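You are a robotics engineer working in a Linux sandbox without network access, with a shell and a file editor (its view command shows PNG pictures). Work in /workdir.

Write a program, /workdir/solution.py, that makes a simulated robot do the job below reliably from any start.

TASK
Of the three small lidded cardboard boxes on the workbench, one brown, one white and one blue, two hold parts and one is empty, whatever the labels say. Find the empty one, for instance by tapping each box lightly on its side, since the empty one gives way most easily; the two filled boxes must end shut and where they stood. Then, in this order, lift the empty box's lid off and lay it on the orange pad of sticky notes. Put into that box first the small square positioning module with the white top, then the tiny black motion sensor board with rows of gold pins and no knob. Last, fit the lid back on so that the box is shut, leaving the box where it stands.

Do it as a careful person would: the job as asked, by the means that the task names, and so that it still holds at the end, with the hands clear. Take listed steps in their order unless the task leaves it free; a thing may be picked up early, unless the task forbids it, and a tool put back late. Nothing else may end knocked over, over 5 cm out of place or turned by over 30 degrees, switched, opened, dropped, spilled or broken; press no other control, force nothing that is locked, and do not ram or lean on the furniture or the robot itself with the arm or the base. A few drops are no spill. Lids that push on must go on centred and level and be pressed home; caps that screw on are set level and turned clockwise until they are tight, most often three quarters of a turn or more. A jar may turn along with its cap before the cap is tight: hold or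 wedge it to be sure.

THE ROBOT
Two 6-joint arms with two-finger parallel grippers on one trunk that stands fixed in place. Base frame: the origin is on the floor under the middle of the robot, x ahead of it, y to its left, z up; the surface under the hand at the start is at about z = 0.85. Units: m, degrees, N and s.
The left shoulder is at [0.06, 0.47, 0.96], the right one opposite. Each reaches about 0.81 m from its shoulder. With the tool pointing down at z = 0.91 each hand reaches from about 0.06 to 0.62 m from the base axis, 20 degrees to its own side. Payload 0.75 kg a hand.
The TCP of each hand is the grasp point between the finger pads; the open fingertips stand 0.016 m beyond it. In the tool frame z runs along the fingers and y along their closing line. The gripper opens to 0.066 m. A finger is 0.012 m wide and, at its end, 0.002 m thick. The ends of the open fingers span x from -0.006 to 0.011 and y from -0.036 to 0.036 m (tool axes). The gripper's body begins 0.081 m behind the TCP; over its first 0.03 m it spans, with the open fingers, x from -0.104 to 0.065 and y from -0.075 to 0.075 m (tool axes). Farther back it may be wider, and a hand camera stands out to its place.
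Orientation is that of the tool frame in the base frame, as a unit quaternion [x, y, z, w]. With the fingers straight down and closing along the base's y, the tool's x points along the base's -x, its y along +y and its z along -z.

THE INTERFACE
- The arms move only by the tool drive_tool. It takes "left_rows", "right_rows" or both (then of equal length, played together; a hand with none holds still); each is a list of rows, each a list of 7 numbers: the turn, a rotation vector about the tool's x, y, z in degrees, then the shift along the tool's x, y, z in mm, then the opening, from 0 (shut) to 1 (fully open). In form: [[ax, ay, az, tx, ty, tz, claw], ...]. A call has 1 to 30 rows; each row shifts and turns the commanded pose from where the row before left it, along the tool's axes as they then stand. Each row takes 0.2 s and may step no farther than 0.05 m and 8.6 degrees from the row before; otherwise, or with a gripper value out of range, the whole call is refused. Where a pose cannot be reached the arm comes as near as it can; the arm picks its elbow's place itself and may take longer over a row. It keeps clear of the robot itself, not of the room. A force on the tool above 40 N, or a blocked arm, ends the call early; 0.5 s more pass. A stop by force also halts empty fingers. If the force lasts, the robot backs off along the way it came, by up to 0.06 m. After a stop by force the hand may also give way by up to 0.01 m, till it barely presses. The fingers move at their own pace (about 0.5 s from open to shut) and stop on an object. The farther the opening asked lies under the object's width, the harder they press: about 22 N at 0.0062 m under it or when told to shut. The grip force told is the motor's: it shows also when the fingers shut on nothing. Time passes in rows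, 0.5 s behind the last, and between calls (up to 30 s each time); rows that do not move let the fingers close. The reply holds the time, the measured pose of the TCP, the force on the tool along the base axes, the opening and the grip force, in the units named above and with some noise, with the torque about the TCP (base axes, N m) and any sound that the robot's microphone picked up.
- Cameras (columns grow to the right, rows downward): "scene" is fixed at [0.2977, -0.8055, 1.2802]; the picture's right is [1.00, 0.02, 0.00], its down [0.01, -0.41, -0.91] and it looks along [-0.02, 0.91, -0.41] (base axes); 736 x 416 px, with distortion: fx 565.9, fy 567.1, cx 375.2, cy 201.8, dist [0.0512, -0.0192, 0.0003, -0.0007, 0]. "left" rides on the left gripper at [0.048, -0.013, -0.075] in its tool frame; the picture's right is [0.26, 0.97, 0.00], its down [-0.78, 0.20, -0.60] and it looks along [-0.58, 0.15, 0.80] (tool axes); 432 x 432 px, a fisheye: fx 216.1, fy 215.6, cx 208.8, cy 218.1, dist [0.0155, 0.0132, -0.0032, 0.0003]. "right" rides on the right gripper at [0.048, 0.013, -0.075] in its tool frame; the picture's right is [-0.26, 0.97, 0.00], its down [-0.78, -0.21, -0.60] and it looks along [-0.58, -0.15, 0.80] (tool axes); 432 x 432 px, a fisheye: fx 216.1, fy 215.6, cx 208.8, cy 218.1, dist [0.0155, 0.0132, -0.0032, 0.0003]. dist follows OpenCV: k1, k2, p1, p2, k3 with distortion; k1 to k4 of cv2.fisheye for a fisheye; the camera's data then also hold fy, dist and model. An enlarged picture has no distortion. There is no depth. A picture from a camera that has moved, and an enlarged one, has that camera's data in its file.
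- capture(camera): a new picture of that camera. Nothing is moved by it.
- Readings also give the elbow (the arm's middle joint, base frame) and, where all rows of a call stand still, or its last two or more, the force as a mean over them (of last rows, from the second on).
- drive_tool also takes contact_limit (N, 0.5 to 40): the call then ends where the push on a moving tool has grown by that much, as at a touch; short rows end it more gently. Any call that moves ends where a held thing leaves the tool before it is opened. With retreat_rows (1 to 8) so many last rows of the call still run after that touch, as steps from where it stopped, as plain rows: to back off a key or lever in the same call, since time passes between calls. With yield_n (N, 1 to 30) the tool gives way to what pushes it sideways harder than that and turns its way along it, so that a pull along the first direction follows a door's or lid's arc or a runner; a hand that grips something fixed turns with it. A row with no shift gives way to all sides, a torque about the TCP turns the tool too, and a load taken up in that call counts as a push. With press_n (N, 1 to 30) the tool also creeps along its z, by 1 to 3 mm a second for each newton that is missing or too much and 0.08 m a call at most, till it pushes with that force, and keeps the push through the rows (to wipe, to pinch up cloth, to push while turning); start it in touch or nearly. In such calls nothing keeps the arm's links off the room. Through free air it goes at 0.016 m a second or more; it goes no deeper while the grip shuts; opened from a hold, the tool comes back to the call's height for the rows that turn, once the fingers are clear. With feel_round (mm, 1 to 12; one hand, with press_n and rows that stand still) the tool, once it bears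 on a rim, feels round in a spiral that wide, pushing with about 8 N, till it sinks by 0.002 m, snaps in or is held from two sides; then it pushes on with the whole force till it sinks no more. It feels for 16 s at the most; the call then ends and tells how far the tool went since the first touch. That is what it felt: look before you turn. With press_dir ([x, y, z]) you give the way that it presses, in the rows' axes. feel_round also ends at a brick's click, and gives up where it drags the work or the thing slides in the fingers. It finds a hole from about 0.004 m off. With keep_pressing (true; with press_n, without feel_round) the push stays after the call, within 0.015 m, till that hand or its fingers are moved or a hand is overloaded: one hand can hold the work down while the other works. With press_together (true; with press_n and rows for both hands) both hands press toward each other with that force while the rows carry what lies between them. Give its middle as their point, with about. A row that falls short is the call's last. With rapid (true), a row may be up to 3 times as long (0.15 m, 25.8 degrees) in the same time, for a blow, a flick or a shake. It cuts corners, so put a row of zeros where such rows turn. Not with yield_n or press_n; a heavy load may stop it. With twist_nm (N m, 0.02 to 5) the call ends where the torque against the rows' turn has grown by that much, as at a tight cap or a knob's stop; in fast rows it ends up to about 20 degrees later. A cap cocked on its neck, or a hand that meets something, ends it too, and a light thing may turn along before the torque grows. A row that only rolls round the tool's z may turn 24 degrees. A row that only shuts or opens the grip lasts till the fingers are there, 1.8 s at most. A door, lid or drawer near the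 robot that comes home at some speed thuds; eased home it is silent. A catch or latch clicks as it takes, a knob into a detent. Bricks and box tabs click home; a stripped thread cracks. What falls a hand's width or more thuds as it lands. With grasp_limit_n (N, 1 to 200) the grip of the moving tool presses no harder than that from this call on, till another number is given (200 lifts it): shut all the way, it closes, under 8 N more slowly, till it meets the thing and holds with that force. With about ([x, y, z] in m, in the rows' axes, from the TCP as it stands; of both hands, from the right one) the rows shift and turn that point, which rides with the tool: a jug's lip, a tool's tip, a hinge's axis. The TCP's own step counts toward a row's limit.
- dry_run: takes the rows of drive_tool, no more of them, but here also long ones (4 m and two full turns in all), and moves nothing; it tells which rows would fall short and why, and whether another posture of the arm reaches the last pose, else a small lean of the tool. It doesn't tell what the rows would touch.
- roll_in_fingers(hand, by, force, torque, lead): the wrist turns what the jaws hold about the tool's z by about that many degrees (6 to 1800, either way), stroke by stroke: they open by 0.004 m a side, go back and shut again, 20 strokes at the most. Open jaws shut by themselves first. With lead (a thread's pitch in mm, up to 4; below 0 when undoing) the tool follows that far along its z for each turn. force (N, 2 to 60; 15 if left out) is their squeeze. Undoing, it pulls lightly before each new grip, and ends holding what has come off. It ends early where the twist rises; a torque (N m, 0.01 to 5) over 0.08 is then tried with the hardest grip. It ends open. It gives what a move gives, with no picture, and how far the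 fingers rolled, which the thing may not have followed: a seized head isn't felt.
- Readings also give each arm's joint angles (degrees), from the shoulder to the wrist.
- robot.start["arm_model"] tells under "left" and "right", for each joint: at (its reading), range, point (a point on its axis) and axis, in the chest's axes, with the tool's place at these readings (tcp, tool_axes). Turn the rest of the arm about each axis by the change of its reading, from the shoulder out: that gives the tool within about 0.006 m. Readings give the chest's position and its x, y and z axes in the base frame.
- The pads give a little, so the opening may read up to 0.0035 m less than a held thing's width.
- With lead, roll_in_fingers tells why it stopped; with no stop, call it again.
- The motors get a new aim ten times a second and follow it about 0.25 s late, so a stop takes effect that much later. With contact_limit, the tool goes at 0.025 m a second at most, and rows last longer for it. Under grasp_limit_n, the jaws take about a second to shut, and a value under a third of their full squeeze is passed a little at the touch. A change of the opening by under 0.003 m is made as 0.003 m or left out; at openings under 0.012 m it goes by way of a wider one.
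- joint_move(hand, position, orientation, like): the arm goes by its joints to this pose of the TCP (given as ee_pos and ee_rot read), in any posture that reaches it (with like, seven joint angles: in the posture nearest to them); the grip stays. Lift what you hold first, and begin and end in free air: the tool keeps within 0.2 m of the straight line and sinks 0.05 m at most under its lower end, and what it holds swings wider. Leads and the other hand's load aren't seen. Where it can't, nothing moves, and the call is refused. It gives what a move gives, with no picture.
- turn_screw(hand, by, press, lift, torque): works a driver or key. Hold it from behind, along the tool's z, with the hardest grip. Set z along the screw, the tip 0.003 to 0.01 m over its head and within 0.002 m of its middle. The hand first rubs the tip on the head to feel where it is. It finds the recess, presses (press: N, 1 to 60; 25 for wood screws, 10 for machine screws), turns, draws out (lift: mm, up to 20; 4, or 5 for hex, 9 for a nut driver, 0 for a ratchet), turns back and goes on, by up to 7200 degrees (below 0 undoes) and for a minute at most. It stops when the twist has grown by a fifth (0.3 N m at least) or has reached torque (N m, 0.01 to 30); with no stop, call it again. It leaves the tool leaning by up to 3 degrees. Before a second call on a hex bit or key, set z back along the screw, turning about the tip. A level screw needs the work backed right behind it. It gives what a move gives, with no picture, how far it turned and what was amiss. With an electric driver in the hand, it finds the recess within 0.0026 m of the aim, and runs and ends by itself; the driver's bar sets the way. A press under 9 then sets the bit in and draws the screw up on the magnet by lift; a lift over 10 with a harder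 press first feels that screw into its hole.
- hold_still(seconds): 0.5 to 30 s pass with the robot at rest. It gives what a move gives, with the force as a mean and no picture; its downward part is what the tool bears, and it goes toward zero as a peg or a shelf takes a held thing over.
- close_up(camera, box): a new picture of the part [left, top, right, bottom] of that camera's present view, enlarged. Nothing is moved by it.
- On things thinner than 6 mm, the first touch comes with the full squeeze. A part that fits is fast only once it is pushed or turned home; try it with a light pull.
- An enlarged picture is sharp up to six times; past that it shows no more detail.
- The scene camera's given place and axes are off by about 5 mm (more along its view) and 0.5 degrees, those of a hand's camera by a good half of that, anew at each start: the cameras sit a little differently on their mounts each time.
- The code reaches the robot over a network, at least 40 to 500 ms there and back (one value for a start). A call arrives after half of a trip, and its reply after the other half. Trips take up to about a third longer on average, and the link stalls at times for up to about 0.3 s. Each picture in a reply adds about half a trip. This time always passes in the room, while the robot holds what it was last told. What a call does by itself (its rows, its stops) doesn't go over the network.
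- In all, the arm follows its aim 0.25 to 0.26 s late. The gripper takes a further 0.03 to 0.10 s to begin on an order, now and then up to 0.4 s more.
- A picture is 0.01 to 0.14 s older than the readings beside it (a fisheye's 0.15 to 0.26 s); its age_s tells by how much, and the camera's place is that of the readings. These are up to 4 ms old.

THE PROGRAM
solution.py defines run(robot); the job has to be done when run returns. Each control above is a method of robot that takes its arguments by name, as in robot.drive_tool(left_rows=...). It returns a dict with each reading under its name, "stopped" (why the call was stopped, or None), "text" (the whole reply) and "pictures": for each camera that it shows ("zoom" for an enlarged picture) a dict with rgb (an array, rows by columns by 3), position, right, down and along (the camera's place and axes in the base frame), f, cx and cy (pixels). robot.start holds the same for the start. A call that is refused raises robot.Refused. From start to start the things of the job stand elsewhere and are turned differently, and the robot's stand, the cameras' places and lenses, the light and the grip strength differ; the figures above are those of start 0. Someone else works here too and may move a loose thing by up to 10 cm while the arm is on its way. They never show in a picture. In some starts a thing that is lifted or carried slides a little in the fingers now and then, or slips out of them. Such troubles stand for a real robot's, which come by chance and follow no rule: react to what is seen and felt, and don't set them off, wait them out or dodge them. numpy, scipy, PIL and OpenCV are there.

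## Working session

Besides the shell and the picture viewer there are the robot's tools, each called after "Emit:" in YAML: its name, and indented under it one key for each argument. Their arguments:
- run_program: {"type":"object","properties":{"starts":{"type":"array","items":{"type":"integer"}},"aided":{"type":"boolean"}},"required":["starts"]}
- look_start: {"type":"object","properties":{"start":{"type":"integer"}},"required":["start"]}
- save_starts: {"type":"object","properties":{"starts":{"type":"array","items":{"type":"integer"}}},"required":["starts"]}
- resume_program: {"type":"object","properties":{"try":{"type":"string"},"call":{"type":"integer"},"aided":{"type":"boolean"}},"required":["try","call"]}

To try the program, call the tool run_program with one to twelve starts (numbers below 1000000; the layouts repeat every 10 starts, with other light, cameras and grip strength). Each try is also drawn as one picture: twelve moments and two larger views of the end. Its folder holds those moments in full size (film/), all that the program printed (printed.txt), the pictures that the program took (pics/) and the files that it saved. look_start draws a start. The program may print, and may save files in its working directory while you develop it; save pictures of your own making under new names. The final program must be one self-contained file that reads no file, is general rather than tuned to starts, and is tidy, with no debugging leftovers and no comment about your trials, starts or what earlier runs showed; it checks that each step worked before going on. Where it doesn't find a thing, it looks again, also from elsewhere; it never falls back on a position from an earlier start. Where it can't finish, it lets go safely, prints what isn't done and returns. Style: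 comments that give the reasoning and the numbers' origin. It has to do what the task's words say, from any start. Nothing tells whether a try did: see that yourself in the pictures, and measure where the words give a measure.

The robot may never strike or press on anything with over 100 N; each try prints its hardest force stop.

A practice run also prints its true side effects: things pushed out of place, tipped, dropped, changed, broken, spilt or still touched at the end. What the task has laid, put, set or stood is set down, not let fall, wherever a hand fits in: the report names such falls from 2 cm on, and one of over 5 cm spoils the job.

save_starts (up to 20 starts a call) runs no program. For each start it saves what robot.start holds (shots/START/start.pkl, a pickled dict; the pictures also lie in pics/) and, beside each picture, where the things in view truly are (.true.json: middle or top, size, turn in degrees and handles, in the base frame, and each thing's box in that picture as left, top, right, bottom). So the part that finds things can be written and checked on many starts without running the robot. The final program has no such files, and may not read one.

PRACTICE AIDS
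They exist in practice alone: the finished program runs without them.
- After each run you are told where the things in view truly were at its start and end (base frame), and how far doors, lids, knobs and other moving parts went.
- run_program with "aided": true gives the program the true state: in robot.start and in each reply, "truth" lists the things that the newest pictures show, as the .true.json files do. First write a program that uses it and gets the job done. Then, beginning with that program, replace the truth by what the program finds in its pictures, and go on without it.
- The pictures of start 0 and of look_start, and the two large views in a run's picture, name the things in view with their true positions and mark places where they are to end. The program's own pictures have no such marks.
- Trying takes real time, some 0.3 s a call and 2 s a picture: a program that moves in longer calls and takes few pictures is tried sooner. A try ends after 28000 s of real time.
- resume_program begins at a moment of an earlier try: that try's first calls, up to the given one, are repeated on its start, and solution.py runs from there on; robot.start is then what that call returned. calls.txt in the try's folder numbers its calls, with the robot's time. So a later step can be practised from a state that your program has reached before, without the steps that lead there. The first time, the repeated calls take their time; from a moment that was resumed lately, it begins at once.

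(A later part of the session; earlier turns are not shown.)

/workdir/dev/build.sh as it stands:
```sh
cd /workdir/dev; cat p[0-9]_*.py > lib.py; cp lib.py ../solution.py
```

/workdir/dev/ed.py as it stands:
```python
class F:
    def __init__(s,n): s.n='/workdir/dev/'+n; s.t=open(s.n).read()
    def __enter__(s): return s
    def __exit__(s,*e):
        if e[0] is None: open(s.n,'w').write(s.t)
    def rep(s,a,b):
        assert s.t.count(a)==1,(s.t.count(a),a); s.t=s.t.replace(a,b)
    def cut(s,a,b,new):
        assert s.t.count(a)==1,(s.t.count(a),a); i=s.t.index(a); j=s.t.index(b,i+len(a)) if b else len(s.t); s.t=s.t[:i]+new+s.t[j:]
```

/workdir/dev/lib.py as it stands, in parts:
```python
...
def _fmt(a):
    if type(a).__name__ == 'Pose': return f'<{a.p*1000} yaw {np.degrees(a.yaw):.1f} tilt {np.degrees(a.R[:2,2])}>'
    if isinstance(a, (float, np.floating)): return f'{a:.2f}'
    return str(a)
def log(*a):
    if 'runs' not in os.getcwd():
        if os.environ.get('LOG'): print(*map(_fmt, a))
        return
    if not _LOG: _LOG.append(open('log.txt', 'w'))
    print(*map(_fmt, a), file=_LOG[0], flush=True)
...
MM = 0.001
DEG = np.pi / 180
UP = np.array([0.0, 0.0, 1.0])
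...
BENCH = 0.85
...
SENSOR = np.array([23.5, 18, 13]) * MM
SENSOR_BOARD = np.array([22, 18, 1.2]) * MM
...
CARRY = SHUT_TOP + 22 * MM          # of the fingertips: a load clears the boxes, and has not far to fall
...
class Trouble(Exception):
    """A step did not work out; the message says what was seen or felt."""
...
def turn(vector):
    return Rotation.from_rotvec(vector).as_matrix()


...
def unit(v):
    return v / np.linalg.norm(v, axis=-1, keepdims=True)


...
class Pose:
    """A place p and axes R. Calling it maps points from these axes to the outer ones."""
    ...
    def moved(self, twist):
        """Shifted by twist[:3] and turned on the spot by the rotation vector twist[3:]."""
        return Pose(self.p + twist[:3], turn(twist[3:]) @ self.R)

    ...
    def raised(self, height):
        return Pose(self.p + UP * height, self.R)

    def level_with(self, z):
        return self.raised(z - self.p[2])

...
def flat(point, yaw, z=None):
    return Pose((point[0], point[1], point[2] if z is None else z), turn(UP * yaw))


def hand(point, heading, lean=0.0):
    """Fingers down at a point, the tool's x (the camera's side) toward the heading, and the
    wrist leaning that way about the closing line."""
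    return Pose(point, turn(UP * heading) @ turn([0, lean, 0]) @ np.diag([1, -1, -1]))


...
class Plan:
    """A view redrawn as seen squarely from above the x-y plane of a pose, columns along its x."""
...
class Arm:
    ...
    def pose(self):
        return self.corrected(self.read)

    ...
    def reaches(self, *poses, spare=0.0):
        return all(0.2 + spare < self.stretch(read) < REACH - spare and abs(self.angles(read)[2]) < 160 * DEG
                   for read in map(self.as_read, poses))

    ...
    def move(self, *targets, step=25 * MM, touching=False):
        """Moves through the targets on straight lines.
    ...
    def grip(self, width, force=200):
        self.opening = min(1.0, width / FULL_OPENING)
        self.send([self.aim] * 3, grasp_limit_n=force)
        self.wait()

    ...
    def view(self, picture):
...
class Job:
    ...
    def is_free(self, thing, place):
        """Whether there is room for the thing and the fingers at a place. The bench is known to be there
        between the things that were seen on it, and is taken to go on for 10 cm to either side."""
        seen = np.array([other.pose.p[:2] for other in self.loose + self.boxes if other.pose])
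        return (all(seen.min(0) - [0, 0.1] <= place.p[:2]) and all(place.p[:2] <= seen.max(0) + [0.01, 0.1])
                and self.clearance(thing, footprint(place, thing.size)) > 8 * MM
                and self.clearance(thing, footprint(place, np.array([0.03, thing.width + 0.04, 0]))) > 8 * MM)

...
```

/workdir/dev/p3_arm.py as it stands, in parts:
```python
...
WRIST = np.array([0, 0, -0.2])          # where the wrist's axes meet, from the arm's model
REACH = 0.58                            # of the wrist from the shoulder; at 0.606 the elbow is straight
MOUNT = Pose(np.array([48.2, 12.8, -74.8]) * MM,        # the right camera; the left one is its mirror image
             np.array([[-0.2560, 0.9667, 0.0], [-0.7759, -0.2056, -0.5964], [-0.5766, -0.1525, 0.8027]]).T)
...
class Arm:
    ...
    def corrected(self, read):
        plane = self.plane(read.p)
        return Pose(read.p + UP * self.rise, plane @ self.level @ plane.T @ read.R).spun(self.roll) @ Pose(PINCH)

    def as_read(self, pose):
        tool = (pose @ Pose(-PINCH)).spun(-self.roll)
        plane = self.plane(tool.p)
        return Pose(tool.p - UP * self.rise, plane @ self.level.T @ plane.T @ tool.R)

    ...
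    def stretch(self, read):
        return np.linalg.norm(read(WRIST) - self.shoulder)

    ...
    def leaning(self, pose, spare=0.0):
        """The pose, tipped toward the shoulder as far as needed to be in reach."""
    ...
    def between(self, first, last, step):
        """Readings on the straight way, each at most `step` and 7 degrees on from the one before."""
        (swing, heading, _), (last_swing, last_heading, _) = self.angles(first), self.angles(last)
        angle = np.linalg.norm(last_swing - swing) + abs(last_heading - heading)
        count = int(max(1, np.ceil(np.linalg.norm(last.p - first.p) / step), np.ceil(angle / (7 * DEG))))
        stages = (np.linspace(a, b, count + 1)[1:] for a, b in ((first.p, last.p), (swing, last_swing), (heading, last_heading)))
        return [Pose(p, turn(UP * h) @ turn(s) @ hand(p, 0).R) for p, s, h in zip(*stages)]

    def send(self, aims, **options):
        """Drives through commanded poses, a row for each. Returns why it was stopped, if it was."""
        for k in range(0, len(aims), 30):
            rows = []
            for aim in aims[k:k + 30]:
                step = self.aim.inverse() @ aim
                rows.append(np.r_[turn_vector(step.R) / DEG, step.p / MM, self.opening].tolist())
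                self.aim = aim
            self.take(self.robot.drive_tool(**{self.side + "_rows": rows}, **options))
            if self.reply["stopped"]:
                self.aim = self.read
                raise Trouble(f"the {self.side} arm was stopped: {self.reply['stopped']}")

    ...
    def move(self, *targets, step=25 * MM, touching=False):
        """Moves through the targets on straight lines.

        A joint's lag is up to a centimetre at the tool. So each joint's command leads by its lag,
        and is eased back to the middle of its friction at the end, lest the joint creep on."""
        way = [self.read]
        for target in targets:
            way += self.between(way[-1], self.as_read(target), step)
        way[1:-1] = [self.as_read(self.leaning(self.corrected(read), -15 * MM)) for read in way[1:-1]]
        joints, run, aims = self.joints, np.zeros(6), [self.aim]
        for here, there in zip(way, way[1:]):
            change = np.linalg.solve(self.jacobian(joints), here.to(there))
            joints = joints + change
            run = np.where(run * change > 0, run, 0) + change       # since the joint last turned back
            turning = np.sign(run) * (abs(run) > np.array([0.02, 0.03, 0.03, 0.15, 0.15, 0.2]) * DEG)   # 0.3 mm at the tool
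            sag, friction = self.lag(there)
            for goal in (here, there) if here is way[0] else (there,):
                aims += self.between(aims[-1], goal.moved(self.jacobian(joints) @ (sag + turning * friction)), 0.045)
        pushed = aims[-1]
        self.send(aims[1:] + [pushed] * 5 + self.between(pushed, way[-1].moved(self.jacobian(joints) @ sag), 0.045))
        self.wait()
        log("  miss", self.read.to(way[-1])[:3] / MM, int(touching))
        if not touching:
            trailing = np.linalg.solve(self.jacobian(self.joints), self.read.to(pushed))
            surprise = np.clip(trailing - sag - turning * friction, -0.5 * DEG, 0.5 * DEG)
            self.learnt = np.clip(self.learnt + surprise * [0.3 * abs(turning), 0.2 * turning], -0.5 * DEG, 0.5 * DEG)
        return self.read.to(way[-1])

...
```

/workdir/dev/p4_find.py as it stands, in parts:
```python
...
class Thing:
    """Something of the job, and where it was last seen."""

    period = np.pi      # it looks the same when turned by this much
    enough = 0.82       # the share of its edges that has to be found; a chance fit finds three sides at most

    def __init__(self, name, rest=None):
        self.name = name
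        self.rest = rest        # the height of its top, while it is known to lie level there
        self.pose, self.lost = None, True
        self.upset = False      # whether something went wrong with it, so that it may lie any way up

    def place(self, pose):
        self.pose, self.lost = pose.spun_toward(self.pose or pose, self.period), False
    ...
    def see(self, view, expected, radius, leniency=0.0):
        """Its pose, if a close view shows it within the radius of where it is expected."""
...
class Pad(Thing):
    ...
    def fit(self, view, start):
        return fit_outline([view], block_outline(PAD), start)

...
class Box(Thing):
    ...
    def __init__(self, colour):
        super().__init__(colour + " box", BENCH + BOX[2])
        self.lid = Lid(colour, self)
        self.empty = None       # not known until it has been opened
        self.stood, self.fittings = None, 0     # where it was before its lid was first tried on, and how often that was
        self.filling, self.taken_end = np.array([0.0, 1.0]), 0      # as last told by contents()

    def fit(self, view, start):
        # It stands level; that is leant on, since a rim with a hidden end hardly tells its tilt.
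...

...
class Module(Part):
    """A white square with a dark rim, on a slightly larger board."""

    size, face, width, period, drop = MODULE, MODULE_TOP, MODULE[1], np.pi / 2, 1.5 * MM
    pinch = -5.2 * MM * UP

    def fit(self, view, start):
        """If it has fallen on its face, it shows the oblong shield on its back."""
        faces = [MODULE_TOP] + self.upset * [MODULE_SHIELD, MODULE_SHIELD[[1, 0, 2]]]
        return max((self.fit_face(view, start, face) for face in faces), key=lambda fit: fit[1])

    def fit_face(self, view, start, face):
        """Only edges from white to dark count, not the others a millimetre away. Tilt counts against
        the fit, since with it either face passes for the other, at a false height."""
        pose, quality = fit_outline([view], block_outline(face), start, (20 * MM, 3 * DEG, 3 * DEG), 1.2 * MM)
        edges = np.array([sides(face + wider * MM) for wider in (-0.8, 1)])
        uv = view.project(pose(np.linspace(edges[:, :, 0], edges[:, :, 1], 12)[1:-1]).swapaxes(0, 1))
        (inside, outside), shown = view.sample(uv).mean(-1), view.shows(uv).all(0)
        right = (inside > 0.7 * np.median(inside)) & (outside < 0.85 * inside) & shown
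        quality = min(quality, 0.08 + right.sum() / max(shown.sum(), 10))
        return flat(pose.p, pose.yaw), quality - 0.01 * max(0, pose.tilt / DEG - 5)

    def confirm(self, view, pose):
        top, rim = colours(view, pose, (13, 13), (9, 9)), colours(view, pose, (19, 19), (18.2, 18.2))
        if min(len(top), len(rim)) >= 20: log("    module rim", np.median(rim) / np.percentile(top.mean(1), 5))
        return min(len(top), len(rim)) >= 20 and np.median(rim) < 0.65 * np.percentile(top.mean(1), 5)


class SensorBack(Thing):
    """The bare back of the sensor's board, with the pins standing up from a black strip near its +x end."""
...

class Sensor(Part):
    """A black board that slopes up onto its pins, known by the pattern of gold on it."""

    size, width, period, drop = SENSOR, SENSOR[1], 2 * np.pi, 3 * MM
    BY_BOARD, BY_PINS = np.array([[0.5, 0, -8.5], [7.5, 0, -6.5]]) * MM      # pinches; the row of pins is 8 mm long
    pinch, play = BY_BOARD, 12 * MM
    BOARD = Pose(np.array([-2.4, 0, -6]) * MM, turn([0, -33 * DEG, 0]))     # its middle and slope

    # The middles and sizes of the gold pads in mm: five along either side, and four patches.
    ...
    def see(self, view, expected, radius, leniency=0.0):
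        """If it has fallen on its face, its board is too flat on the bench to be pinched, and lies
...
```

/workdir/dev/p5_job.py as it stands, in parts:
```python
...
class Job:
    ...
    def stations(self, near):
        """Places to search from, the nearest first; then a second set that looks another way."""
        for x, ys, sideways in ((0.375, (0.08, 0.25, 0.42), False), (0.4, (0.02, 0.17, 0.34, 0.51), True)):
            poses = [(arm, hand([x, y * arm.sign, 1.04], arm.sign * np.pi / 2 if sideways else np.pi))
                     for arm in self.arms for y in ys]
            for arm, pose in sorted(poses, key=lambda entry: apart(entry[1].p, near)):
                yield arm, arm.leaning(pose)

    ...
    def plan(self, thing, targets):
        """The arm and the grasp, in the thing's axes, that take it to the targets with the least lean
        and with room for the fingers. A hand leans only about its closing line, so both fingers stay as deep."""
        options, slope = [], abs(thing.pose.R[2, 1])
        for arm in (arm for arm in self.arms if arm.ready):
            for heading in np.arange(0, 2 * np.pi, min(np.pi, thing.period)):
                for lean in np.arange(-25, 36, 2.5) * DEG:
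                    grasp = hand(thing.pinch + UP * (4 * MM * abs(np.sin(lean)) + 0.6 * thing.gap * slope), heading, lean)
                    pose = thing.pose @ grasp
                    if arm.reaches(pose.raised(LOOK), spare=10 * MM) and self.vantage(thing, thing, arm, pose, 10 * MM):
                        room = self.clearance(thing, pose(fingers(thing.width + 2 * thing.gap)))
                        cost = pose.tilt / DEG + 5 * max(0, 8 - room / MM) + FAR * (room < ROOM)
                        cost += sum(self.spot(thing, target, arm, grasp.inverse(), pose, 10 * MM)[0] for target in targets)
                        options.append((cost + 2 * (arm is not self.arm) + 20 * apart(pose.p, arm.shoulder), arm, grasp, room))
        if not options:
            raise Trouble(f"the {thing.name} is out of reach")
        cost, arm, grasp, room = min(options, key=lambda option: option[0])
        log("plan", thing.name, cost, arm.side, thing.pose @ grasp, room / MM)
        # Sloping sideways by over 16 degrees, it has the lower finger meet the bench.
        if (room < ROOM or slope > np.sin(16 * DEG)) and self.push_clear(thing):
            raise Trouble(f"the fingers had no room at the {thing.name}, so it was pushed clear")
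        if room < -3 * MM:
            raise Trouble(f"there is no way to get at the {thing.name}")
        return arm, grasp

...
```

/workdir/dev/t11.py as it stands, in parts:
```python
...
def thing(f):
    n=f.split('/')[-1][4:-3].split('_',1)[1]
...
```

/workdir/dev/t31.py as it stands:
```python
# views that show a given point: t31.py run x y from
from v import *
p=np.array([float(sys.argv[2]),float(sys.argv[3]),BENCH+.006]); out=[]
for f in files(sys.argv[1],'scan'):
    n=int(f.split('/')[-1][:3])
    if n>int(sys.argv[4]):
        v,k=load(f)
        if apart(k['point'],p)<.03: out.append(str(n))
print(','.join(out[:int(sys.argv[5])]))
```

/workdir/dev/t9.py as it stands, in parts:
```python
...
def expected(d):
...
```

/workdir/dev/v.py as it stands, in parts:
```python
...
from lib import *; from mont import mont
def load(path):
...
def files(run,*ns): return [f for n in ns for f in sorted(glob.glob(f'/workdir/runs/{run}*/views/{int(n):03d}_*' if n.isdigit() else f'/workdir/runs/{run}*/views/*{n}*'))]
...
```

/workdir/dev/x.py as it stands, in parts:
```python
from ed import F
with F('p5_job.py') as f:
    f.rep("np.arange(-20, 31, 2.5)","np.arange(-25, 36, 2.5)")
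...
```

View /workdir/dev/m1.png

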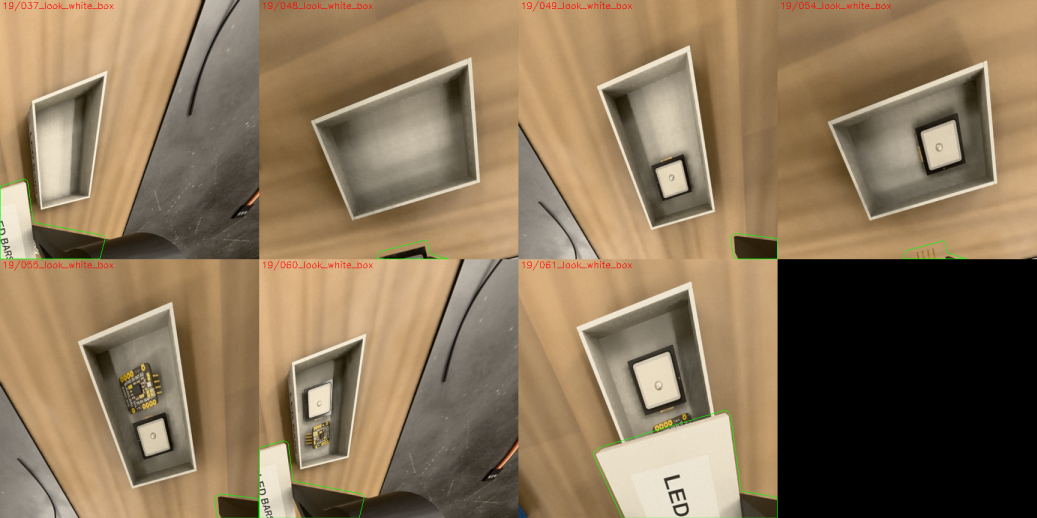

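```bash
cd /workdir/dev; grep -vE '  fit|back |module rim|waiting' /workdir/runs/036_start20/log.txt | grep -B18 -A12 -m1 'TROUBLE the left' | cut -c1-150 | sed 's/  */ /g'; head -3 /workdir/runs/036_start20/calls.txt | cut -c1-200;  awk '$2>255 && $2<290 || $3>255 && $3<290' /workdir/runs/036_start20/calls.txt | cut -c1-140 | head -30; ls /workdir/runs/036_start20 /workdir/runs/036_start20/film
```

```text
gripped positioning module 22.30 <[-0.3 0.1 -5.2] yaw 179.8 tilt [0.1 0.2]>
 miss [-0.8 -0.1 2.5] 1
 miss [0.2 0. 2.2] 0
 view 39 held positioning module
regard positioning module <[-0.2 0.5 0.2] yaw 0.1 tilt [-0.2 0.3]>
 miss [-0.6 -1. -1.5] 0
 view 40 held positioning module
regard positioning module <[-0.1 -0. 0.3] yaw 3.3 tilt [ 13.3 -16.8]>
 view 41 look white box
 note white box <[430.2 -18.7 867.4] yaw 90.1 tilt [ 0.5 -0.1]> left level [-3.6 -1. ] rise 4.12
in box <[-14.1 0.6 -5.7] yaw -88.3 tilt [15.6 11.8]> <[-16.1 -0.4 -10.8] yaw 91.4 tilt [-15.5 -11.7]>
 miss [ 0.1 -0.9 -1.6] 0
 miss [-0.2 -1.5 3.4] 0
 miss [-1. 1.6 -2. ] 0
 miss [ 0.6 -0.7 1.9] 0
 miss [-0.7 0.7 -0.7] 0
 miss [ 0.3 -0. 0.1] 1
 miss [ 0. -0.1 3.4] 1
TROUBLE the left arm was stopped: stopped in row 26 (left hand): the force on the tool passed its limit at 40 N (the readings are from after the stop)
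STEP put_in positioning module white box 273.60
 miss [ 0.4 -0.2 -2.7] 1
TROUBLE the left arm was stopped: stopped in row 4 (left hand): the force on the tool passed its limit at 40 N (the readings are from after the stop);
STEP put_in positioning module white box 281.30
 miss [-0.5 3. -2.4] 1
 miss [-0.8 0.5 0.6] 0
 miss [-1.5 1.4 -1.5] 0
 view 42 look white box
 note white box <[430.1 -20.3 871.6] yaw 90.3 tilt [ 0.1 -0.1]> left level [-3.6 -1.2] rise 4.07
 contents white box 0.85 0.150 0.102 -18.07
STEP put_in motion sensor board white box 304.90
plan motion sensor board 6.69 right <[ 426.4 -129.6 856.8] yaw -15.9 tilt [-0. 0.]> 42.99
1 2.0 s joint_move
2 3.5 s joint_move
3 5.8 s drive_tool
163 256.1 s drive_tool
164 257.0 s drive_tool
165 257.9 s drive_tool
166 259.4 s drive_tool
167 260.3 s drive_tool
168 263.2 s drive_tool
169 264.2 s drive_tool
170 265.1 s drive_tool
171 266.6 s drive_tool
172 267.5 s drive_tool
173 273.6 s drive_tool
174 275.9 s drive_tool
175 276.8 s drive_tool
176 277.8 s joint_move
177 279.1 s drive_tool
178 280.0 s drive_tool
179 281.3 s drive_tool
180 283.6 s drive_tool
181 284.5 s drive_tool
182 285.4 s drive_tool
183 286.3 s drive_tool
184 287.3 s joint_move
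185 288.6 s drive_tool
186 289.5 s drive_tool
/workdir/runs/036_start20:
calls.txt
film
film.png
log.txt
pics
printed.txt
solution.py
views

/workdir/runs/036_start20/film:
00_0s.png
01_28s.png
02_61s.png
03_85s.png
04_115s.png
05_146s.png
06_187s.png
07_231s.png
08_289s.png
09_360s.png
10_456s.png
11_543s.png
```

```bash
cd /workdir/dev; cat > ../solution.py <<'E'
import numpy as np
from PIL import Image
def run(robot):
    print(robot.start["text"][:1500])
    ims=[robot.capture(camera=c)["pictures"][c]["rgb"] for c in ("scene","left","right")]
    Image.fromarray(np.hstack([i[:416] for i in ims])).save("stop.png")
    print(robot.hold_still(seconds=1)["left_ft_force"])
E
```

```text
(no output)
```

Emit:
resume_program:
  try: "036_start20"
  call: 173

```text
start 20: the program ran to its end; ended at 277 s after 4 calls; force stops 1, the hardest at 40 N; side effects: none; picture: runs/037_start20/film.png
truly, at the start (base frame, m): box lid middle [0.43, -0.017, 0.869], turned -90.0 degrees; sticky notes middle [0.384, -0.257, 0.855], turned 122.0 degrees; positioning module middle [0.415, 0.071, 0.853], turned 20.0 degrees; parts box middle [0.43, -0.017, 0.861], turned -90.0 degrees; motion sensor board middle [0.426, -0.13, 0.856], turned 70.0 degrees; box lid middle [0.3, -0.017, 0.869], turned -90.0 degrees; parts box middle [0.3, -0.017, 0.861], turned -90.0 degrees; box lid middle [0.33, 0.143, 0.869], turned -90.0 degrees; parts box middle [0.33, 0.143, 0.861], turned -90.0 degrees; servo plug middle [0.623, -0.186, 0.853], turned 0.0 degrees; encoder knob middle [0.559, 0.019, 0.875], turned to 0.0 degrees (shut 0.0, open 360.0); black lead middle [0.549, -0.033, 0.864]; rotary encoder middle [0.563, 0.019, 0.859], turned -87.0 degrees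; display module middle [0.563, 0.066, 0.854], turned -88.0 degrees; red lead middle [0.553, 0.145, 0.865]; charger board middle [0.566, 0.04, 0.854], turned -89.0 degrees
truly, at the end (base frame, m): 
truly, parts that move: encoder knob turns from 0 (shut) to 360 (open) degrees: 0 at the start, 0 to 0 on the way, 0 at the end; servo tester switch turns from -12 (shut) to 12 (open) degrees: -12 at the start, -12 to -12 on the way, -12 at the end; solder spool turns from 0 (shut) to 360 (open) degrees: -0 at the start, -0 to -0 on the way, -0 at the end
clock: 273.6
left_ee_pos: [0.4275, -0.0424, 0.9096]
left_ee_rot: [0.492, 0.859, -0.018, 0.144]
left_ft_force: [-5.4, 4.7, 0.1]
left_torque: [0.08, -0.06, 0.0]
left_grip_width: 0.0659
left_grip_force: 0.1
left_joint angles: [56.0, 53.4, 0.0, 34.8, -5.5, 76.1, -3.0]
left_elbow: [0.214, 0.2411, 1.091]
right_ee_pos: [0.2795, -0.4497, 1.0679]
right_ee_rot: [0.002, 1.0, 0.001, -0.003]
right_ft_force: [0.1, 0.6, -1.5]
right_torque: [-0.01, -0.01, 0.03]
right_grip_width: 0.0659
right_grip_force: 0.1
right_joint angles: [5.2, -26.0, 0.0, 113.7, 0.1, 92.7, 5.4]
right_elbow: [-0.018, -0.4771, 1.256]
left joints allow a turn about the tool's z of: [170.0, -170.0]
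chest position: [-0.0001, 0.0001, 0.96]
chest axes: [[1.0, 0.0, 0.0], [0.0, 1.0, 0.0], [0.0, 0.0, 1.0]]
stops so far: 1, the hardest at 40 N
stopped in row 26 (left hand): the force on the tool passed its limit at 40 N (the readings are from after the stop); the commanded pose is now the measured one
[13.9, -20.1, 3.7]
```

View /workdir/runs/037_start20/stop.png

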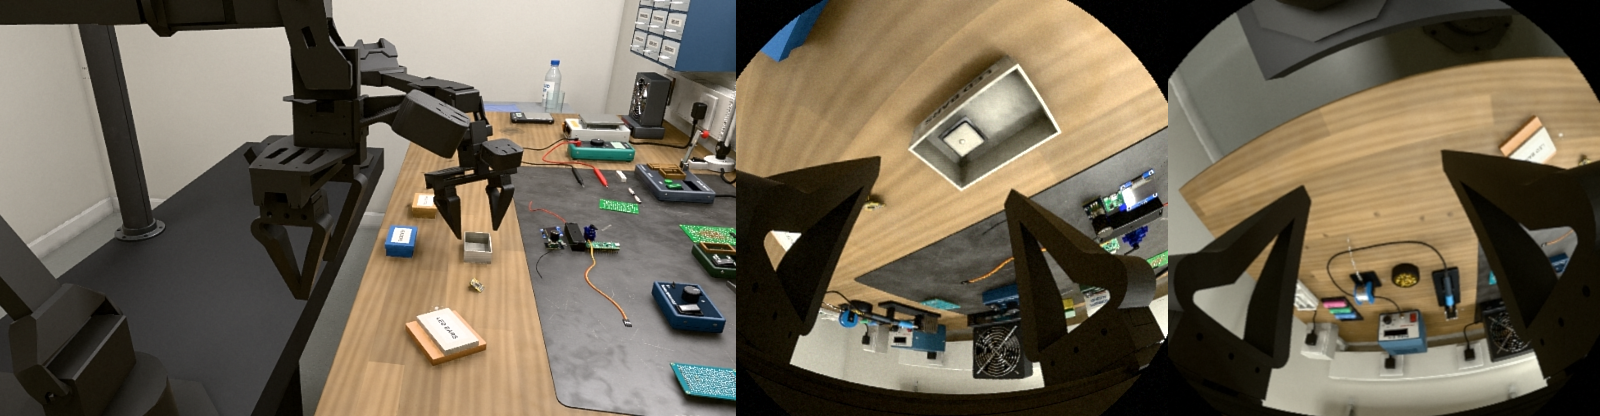

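```bash
cd /workdir/dev; sh build.sh; ls /workdir/runs/037_start20; grep -h "passed its limit" /workdir/runs/0[23]*/printed.txt | wc -l; grep -l "passed its limit" /workdir/runs/0[23]*/printed.txt /workdir/runs/0[23]*/log.txt
```

```text
calls.txt
film
film.png
pics
printed.txt
solution.py
stop.png
7
/workdir/runs/023_start5/printed.txt
/workdir/runs/036_start20/printed.txt
/workdir/runs/037_start20/printed.txt
/workdir/runs/023_start5/log.txt
/workdir/runs/036_start20/log.txt
```

```bash
cd /workdir/dev; python3 - <<'E'
from ed import F
with F('p3_arm.py') as f:
    f.rep('''        way = [self.read]
        for target in targets:
            way += self.between(way[-1], self.as_read(target), step)
        way[1:-1] = [self.as_read(self.leaning(self.corrected(read), -15 * MM)) for read in way[1:-1]]
''', '''        way, farthest = [self.read], max(REACH, self.stretch(self.read))
        for target in targets:
            way += self.between(way[-1], self.as_read(target), step)
            farthest = max(farthest, self.stretch(way[-1]))
        way[1:-1] = [self.as_read(self.leaning(self.corrected(read), REACH - farthest - 2 * MM)) for read in way[1:-1]]
''')
    f.rep('''REACH = 0.58                            # of the wrist from the shoulder; at 0.606 the elbow is straight
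''', '''REACH = 0.58                            # of the wrist from the shoulder; at 0.606 the elbow is straight,
                                        # and near that its friction reads as a force that stops the arm
''')
    f.rep('''            if self.reply["stopped"]:
''', '''            log("  force", np.linalg.norm(self.reply[self.side + "_ft_force"]), self.stretch(self.read) / MM)
            if self.reply["stopped"]:
''')
with F('p4_find.py') as f:
    i=f.t.index('class Sensor(Part):'); print(f.t[i:])
E
sed -i "s/'  fit|/'  force|  fit|/" L.sh M.sh 2>/dev/null; cat L.sh M.sh
```

```text
class Sensor(Part):
    """A black board that slopes up onto its pins, known by the pattern of gold on it."""

    size, width, period, drop = SENSOR, SENSOR[1], 2 * np.pi, 3 * MM
    BY_BOARD, BY_PINS = np.array([[0.5, 0, -8.5], [7.5, 0, -6.5]]) * MM      # pinches; the row of pins is 8 mm long
    pinch, play = BY_BOARD, 12 * MM
    BOARD = Pose(np.array([-2.4, 0, -6]) * MM, turn([0, -33 * DEG, 0]))     # its middle and slope

    # The middles and sizes of the gold pads in mm: five along either side, and four patches.
    PADS = [(side * x, -side * 7.7, 2.1, 2.5) for side in (-1, 1) for x in (8.4, 5.9, 3.35, 0.8, -7.4)]
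    PADS += [(7.8, -3.3, 3.3, 2.8), (9.5, 3.55, 1.7, 2.7), (-4.4, 3.05, 2.8, 1.7), (2.4, -2.9, 3.0, 1.2)]

    enough = 0.75

    def __init__(self, name):
        super().__init__(name)
        x, y = np.meshgrid(np.arange(-100, 101) / 10, np.arange(-80, 81) / 10)
        pads = sum((abs(x - a) < length / 2) & (abs(y - b) < width / 2) for a, b, length, width in self.PADS)
        self.pattern = cv2.GaussianBlur(pads.astype(np.float32), (0, 0), 5)[::5, ::5]
        self.points = np.dstack([x, y, 0 * x])[::5, ::5].reshape(-1, 3) * MM

    def see(self, view, expected, radius, leniency=0.0):
        """If it has fallen on its face, its board is too flat on the bench to be pinched, and lies
        10 mm under the tips of the pins."""
        pose = super().see(view, expected, radius, leniency)
        if pose:
            self.pinch = self.BY_BOARD
        elif self.upset:
            board = SensorBack(self.name).see(view, expected.level_with(max(expected.p[2] - 10 * MM, BENCH + 3 * MM)), radius)
            if board:
                pose, self.pinch = board.raised(10 * MM), self.BY_PINS
        return pose

    def starts(self, view, expected, radius):
        """Correlates the pattern with the picture's green less blue, which only gold has much of."""
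        found, point = [], expected.p + UP * self.BOARD.p[2]
        for yaw in np.arange(0, 360, 8) * DEG:
            plane = flat(point, yaw) @ Pose(R=self.BOARD.R)
            plan = Plan(view, plane, radius + np.array([13, 11]) * MM, 0.5 * MM)
            gold = cv2.GaussianBlur(plan.rgb[..., 1] - plan.rgb[..., 2], (0, 0), 1)
            _, score, _, (column, row) = cv2.minMaxLoc(cv2.matchTemplate(gold, self.pattern, cv2.TM_CCOEFF_NORMED))
            middle = plan.points[row + len(self.pattern) // 2, column + len(self.pattern.T) // 2]
            found.append((score, Pose(onto_height(view.pose.p, middle, point[2]), plane.R)))
        return [pose for _, pose in sorted(found, key=lambda entry: -entry[0])[:3]]

    def fit(self, view, start):
        gold = cv2.GaussianBlur(view.rgb[..., 1] - view.rgb[..., 2], (0, 0), 0.4 * MM / view.pixel_size(start.p))
        wanted = unit(self.pattern.ravel() - self.pattern.mean())

        def misfit(twist):
            u, v = view.project(start.moved(twist)(self.points)).T
            seen = map_coordinates(gold, [v, u], output=float, order=1, mode="nearest")
            return np.r_[unit(seen - seen.mean() + 1e-6) - wanted, 0.3 * twist[3:5]]

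        result = least_squares(misfit, np.zeros(6), x_scale=np.repeat([MM, 3 * DEG], 3), max_nfev=30)
        board = start.moved(result.x)
        return flat(board.p, board.yaw) @ Pose(-self.BOARD.p), 1 - result.cost      # the correlation, as both are unit vectors

grep -v -e '^    ' -e '  view' -e guesses -e 'note.*None' -e '^J ' /workdir/runs/$1*/log.txt | grep -v -E "${2:-NOTHING}" | cut -c1-170
# M.sh run_start from_pattern to_pattern : compact log with fit qualities
grep -v -e '  miss' -e guesses -e 'module rim' /workdir/runs/$1*/log.txt | sed -n "/$2/,/${3:-NOTHING}/p" | awk '/^    fit/{n++; if(n<7) q=q" "$NF; next} {if(n){print "      fits(" n ")" q; n=0;q=""} print}' | sed -e 's/ level .*//' -e 's/positioning //; s/motion sensor board/sensor/; s/ of sticky notes//' | cut -c1-130
```

```bash
cd /workdir/dev; sed -i "s/-e '  view'/-e '  view' -e '  force'/" L.sh; sed -i "s/-e '  miss'/-e '  miss' -e '  force'/" M.sh; python3 - <<'E'
from ed import F
with F('p4_find.py') as f:
    f.cut('''    """A black board that slopes up onto its pins, known''', "    # The middles and sizes of the gold pads", '''    """A black board with a row of pins on its back, known by the pattern of gold on its face."""

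    size, period, drop, play, enough = SENSOR, 2 * np.pi, 3 * MM, 12 * MM, 0.75
    width, pinch = SENSOR[1], np.array([0.5, 0, -8.5]) * MM
    SLOPES = np.array([[0, -33, 0], [65, 0, 0], [-65, 0, 0]]) * DEG     # propped on its pins; on either long edge

''')
    f.rep("    enough = 0.75\n\n    def __init__(self, name):\n        super().__init__(name)\n        x, y", "    def __init__(self, name):\n        super().__init__(name)\n        x, y")
    f.cut('''        """If it has fallen on its face, its board is too flat''', "    def fit(self, view, start):\n        gold", '''        """Finds its board, and chooses the grasp that suits the way it lies."""
        board = super().see(view, expected.raised(-6 * MM), radius, leniency)
        if board and abs(board.R[2, 1]) < 0.5:
            self.width, self.pinch, self.headings = Sensor.width, Sensor.pinch, Sensor.headings
            return flat(board.p, board.yaw) @ Pose(np.array([2.4, 0, 6]) * MM)
        if board:       # on edge: by the board's ends, with the camera before its face
            self.width, self.pinch, self.headings = SENSOR_BOARD[0], Sensor.pinch, [0]
            return flat(board.p, np.arctan2(*board.R[1::-1, 2])) @ Pose(np.array([-2, 0, 5]) * MM)
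        level = max(expected.p[2] - 10 * MM, BENCH + 3 * MM)
        board = SensorBack(self.name).see(view, expected.level_with(level), radius) if self.upset else None
        if board:       # on its face: by the 8 mm row of pins, since the board is too flat on the bench
            self.width, self.pinch, self.headings = Sensor.width, SensorBack.STRIP.p - 6.5 * MM * UP, Sensor.headings
            return board.raised(10 * MM)
        return None

    def starts(self, view, expected, radius):
        """Correlates the pattern with the picture's green less blue, which only gold has much of."""
        found, sight = [], unit(expected.p - view.pose.p)
        for slope, yaw in product(self.SLOPES[:3 if self.upset else 1], np.arange(0, 360, 8) * DEG):
            axes = turn(UP * yaw) @ turn(slope)
            if -sight @ axes[:, 2] > 0.25:      # its face shows
                cast = axes - np.outer(sight / sight[2], axes[2])       # along the line of sight onto a level plane
                half = radius / np.linalg.norm(cast[:, :2], axis=0) + np.array([13, 11]) * MM
                plan = Plan(view, Pose(expected.p, cast), half, 0.5 * MM)
                gold = cv2.GaussianBlur(plan.rgb[..., 1] - plan.rgb[..., 2], (0, 0), 1)
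                _, score, _, (column, row) = cv2.minMaxLoc(cv2.matchTemplate(gold, self.pattern, cv2.TM_CCOEFF_NORMED))
                found.append((score, Pose(plan.points[row + len(self.pattern) // 2, column + len(self.pattern.T) // 2], axes)))
        return [pose for _, pose in sorted(found, key=lambda entry: -entry[0])[:4]]

''')
    f.rep('''        board = start.moved(result.x)
        return flat(board.p, board.yaw) @ Pose(-self.BOARD.p), 1 - result.cost      #''', '''        return start.moved(result.x), 1 - result.cost      #''')
    f.rep("    period = np.pi      # it looks the same when turned by this much\n", "    period = np.pi      # it looks the same when turned by this much\n    headings = 0, np.pi     # of a hand that takes it\n")
    f.rep("    pinch = -5.2 * MM * UP\n", "    pinch, headings = -5.2 * MM * UP, np.arange(4) * np.pi / 2\n")
with F('p5_job.py') as f:
    f.rep("for heading in np.arange(0, 2 * np.pi, min(np.pi, thing.period)):", "for heading in thing.headings:")
E
cp lib.py lib_old.py; sh build.sh
cat > t34.py <<'E'
from v import *
import lib, multiprocessing as mp, time
def job(f):
    v,k=load(f); e=k.get('expected') or Pose(k['point']); t=Sensor('s'); t.upset=True; r=.03 if 'scan' in f else .015
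    p=t.see(v,e,r); b=[t.fit(v,s) for s in t.starts(v,e.raised(-.006),r)]; b=max(b,key=lambda x:x[1]) if b else (None,0)
    return f,p,t.width,t.pinch,b
fs=[f for a in sys.argv[1:] for f in files(a.split(':')[0],*a.split(':')[1].split(','))]
for f,p,w,pin,b in mp.Pool(2).map(job,fs): print(f[14:].replace('views/','').replace('start','')[:12],p and lib._fmt(p)[:35],w/MM,pin[0]/MM,'| q',round(b[1],2),b[0] and np.degrees(np.arcsin(b[0].R[2,:2])).round())
E
python3 t34.py 035_start7:$(python3 t31.py 035_start7 .407 .109 64 12),93,145 035_start8:$(python3 t31.py 035_start8 .474 .112 40 12)
```

```text
035_7/067_sc <[408.7 105.9 860.3] yaw 116.4 tilt 22.0 0.5 | q 0.86 [ -1. -68.]
035_7/071_sc <[408.5 105.9 859.9] yaw 116.4 tilt 22.0 0.5 | q 0.87 [ -1. -67.]
035_7/092_sc <[409.7 105.  859.4] yaw 114.8 tilt 22.0 0.5 | q 0.95 [ -1. -67.]
035_7/096_sc <[405.5 105.3 860.8] yaw 115.1 tilt 22.0 0.5 | q 0.91 [ -1. -67.]
035_7/098_sc <[405.4 105.6 860.6] yaw 115.1 tilt 22.0 0.5 | q 0.91 [ -1. -67.]
035_7/118_sc <[409.  106.5 858.8] yaw 116.4 tilt 22.0 0.5 | q 0.87 [ -1. -68.]
035_7/144_sc <[409.  105.7 858.9] yaw 114.8 tilt 22.0 0.5 | q 0.95 [ -1. -67.]
035_7/147_sc <[406.  104.5 861.5] yaw 115.1 tilt 22.0 0.5 | q 0.91 [ -1. -67.]
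035_7/150_sc <[406.2 104.3 861.2] yaw 115.0 tilt 22.0 0.5 | q 0.91 [ -1. -67.]
035_7/170_sc <[408.7 106.4 860.6] yaw 116.5 tilt 22.0 0.5 | q 0.87 [ -1. -68.]
035_7/196_sc <[409.  105.9 858.8] yaw 114.8 tilt 22.0 0.5 | q 0.95 [ -1. -67.]
035_7/200_sc <[405.4 105.  861.3] yaw 115.0 tilt 22.0 0.5 | q 0.91 [ -1. -67.]
035_7/093_lo <[405.7 104.7 861.4] yaw 115.1 tilt 22.0 0.5 | q 0.92 [ -1. -67.]
035_7/145_lo <[405.9 104.6 861.5] yaw 115.0 tilt 22.0 0.5 | q 0.92 [ -1. -67.]
035_8/049_sc None 18.0 0.5 | q 0.63 [46.  2.]
035_8/053_sc None 18.0 0.5 | q 0.64 [45.  1.]
035_8/092_sc None 18.0 0.5 | q 0.62 [49.  8.]
035_8/098_sc None 18.0 0.5 | q 0.62 [50.  8.]
035_8/101_sc None 18.0 0.5 | q 0.63 [47. 10.]
035_8/119_sc None 18.0 0.5 | q 0.66 [33.  8.]
035_8/123_sc None 18.0 0.5 | q 0.66 [31. 11.]
```

```bash
cd /workdir/dev; python3 - <<'E'
from ed import F
with F('p4_find.py') as f:
    f.rep("[65, 0, 0], [-65, 0, 0]", "[67, 0, 0], [-67, 0, 0]")
with F('p5_job.py') as f:
    f.cut('''        """Places to search from''', "            for arm, pose in sorted(poses", '''        """Places to search from, the nearest first; then further rows of them that look other ways."""
        for x, ys, heading in ((0.375, (0.08, 0.25, 0.42), 180), (0.4, (0.02, 0.17, 0.34, 0.51), 90), (0.5, (0.1, 0.27, 0.44), 90)):
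            poses = [(arm, hand([x, y * arm.sign, 1.04], heading * arm.sign * DEG)) for arm in self.arms for y in ys]
''')
E
sh build.sh
cat > t35.py <<'E'
from v import *
import lib, lib_old, multiprocessing as mp
def job(f):
    v,k=load(f); e=k.get('expected') or Pose(k['point']); h=.15*('held' in f); r=.008 if h else .015
    a=lib_old.Sensor('s').see(v,e,r,h); t=Sensor('s'); b=t.see(v,e,r,h); t.upset=True; c=t.see(v,e,r,h)
    return f,a,b,c,t.width
fs=[f for r in sys.argv[1:] for f in sorted(glob.glob(f'/workdir/runs/{r}*/views/*motion*'))]
D=[]
for f,a,b,c,w in mp.Pool(2).map(job,fs):
    if a and b and c and w<.02: D.append([np.linalg.norm(a.p-b.p)/MM,np.linalg.norm(a.p-c.p)/MM])
    elif a or b or c: print(f[14:].replace('views/','').replace('start','')[:14],*[p and lib._fmt(p)[:32] for p in (a,b,c)],w)
print(len(fs),len(D),np.percentile(D,[50,90,100],axis=0).T.round(2).tolist())
E
time timeout 570 python3 t35.py 036 032_start1[3-8]
```

```text
032_13/059_hel <[373.  -12.4 906.5] yaw 96.7 ti <[373.  -12.4 906.5] yaw 96.7 ti None 0.018000000000000002
102 53 [[0.0, 0.01, 0.06], [0.0, 0.01, 0.06]]
real	1m20.258s
user	2m29.273s
sys	0m0.377s
```

```bash
cd /workdir/dev; python3 - <<'E'
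from ed import F
with F('p4_find.py') as f:
    f.rep("key=lambda entry: -entry[0])[:4]]", "key=lambda entry: -entry[0])[:6 if self.upset else 3]]")
E
sh build.sh; cat > e_flip.py <<'E'

RNG = np.random.default_rng(int(os.getcwd().split('start')[-1]) + 1000 * int(os.getcwd().split('/')[-1][:3]))
S = dict(budget=0)
_take = Job.take
def take(job, part, *targets):
    _take(job, part, *targets)
    arm = job.arm
    if part not in job.parts: return
    print("took", part.name[:6], round(part.width / MM), round(part.pinch[0] / MM), round(arm.width / MM, 1))
    if not S['budget']: return
    S['budget'] -= 1
    here = arm.pose
    shifts = RNG.uniform(-1, 1, (200, 3)) * [.05, .08, 0]
    p = next((here.p + s for s in shifts if job.is_free(part, flat(here.p + s, 0, BENCH + .01))), here.p)
    for _ in range(50):
        a = RNG.uniform(0, 2 * np.pi)
        pose = Pose(np.r_[p[:2], BENCH + RNG.uniform(.045, .055)], here.R).moved(np.r_[0, 0, 0, np.array([np.cos(a), np.sin(a), 0]) * RNG.uniform(25, 50) * DEG])
        if arm.reaches(pose, spare=.01) and pose.tilt < 52 * DEG and pose.R[2, 0] > -.1: break
    else: pose = here
    arm.move(here.level_with(CARRY + .02), pose.level_with(CARRY + .02), pose)
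    arm.grip(arm.width + 10 * MM)
    log("DROP", part.name, arm.pose)
    arm.move(arm.pose.raised(.02))
    raise Trouble("test drop")
Job.take = take
_attempt = Job.attempt
def attempt(job, step, *things):
    if step.__name__ == 'put_in': S['budget'] = 2 if things[0] is job.parts[0] else 3
    return _attempt(job, step, *things)
Job.attempt = attempt
E
cat lib.py e_flip.py > ../solution.py
```

```text
(no output)
```

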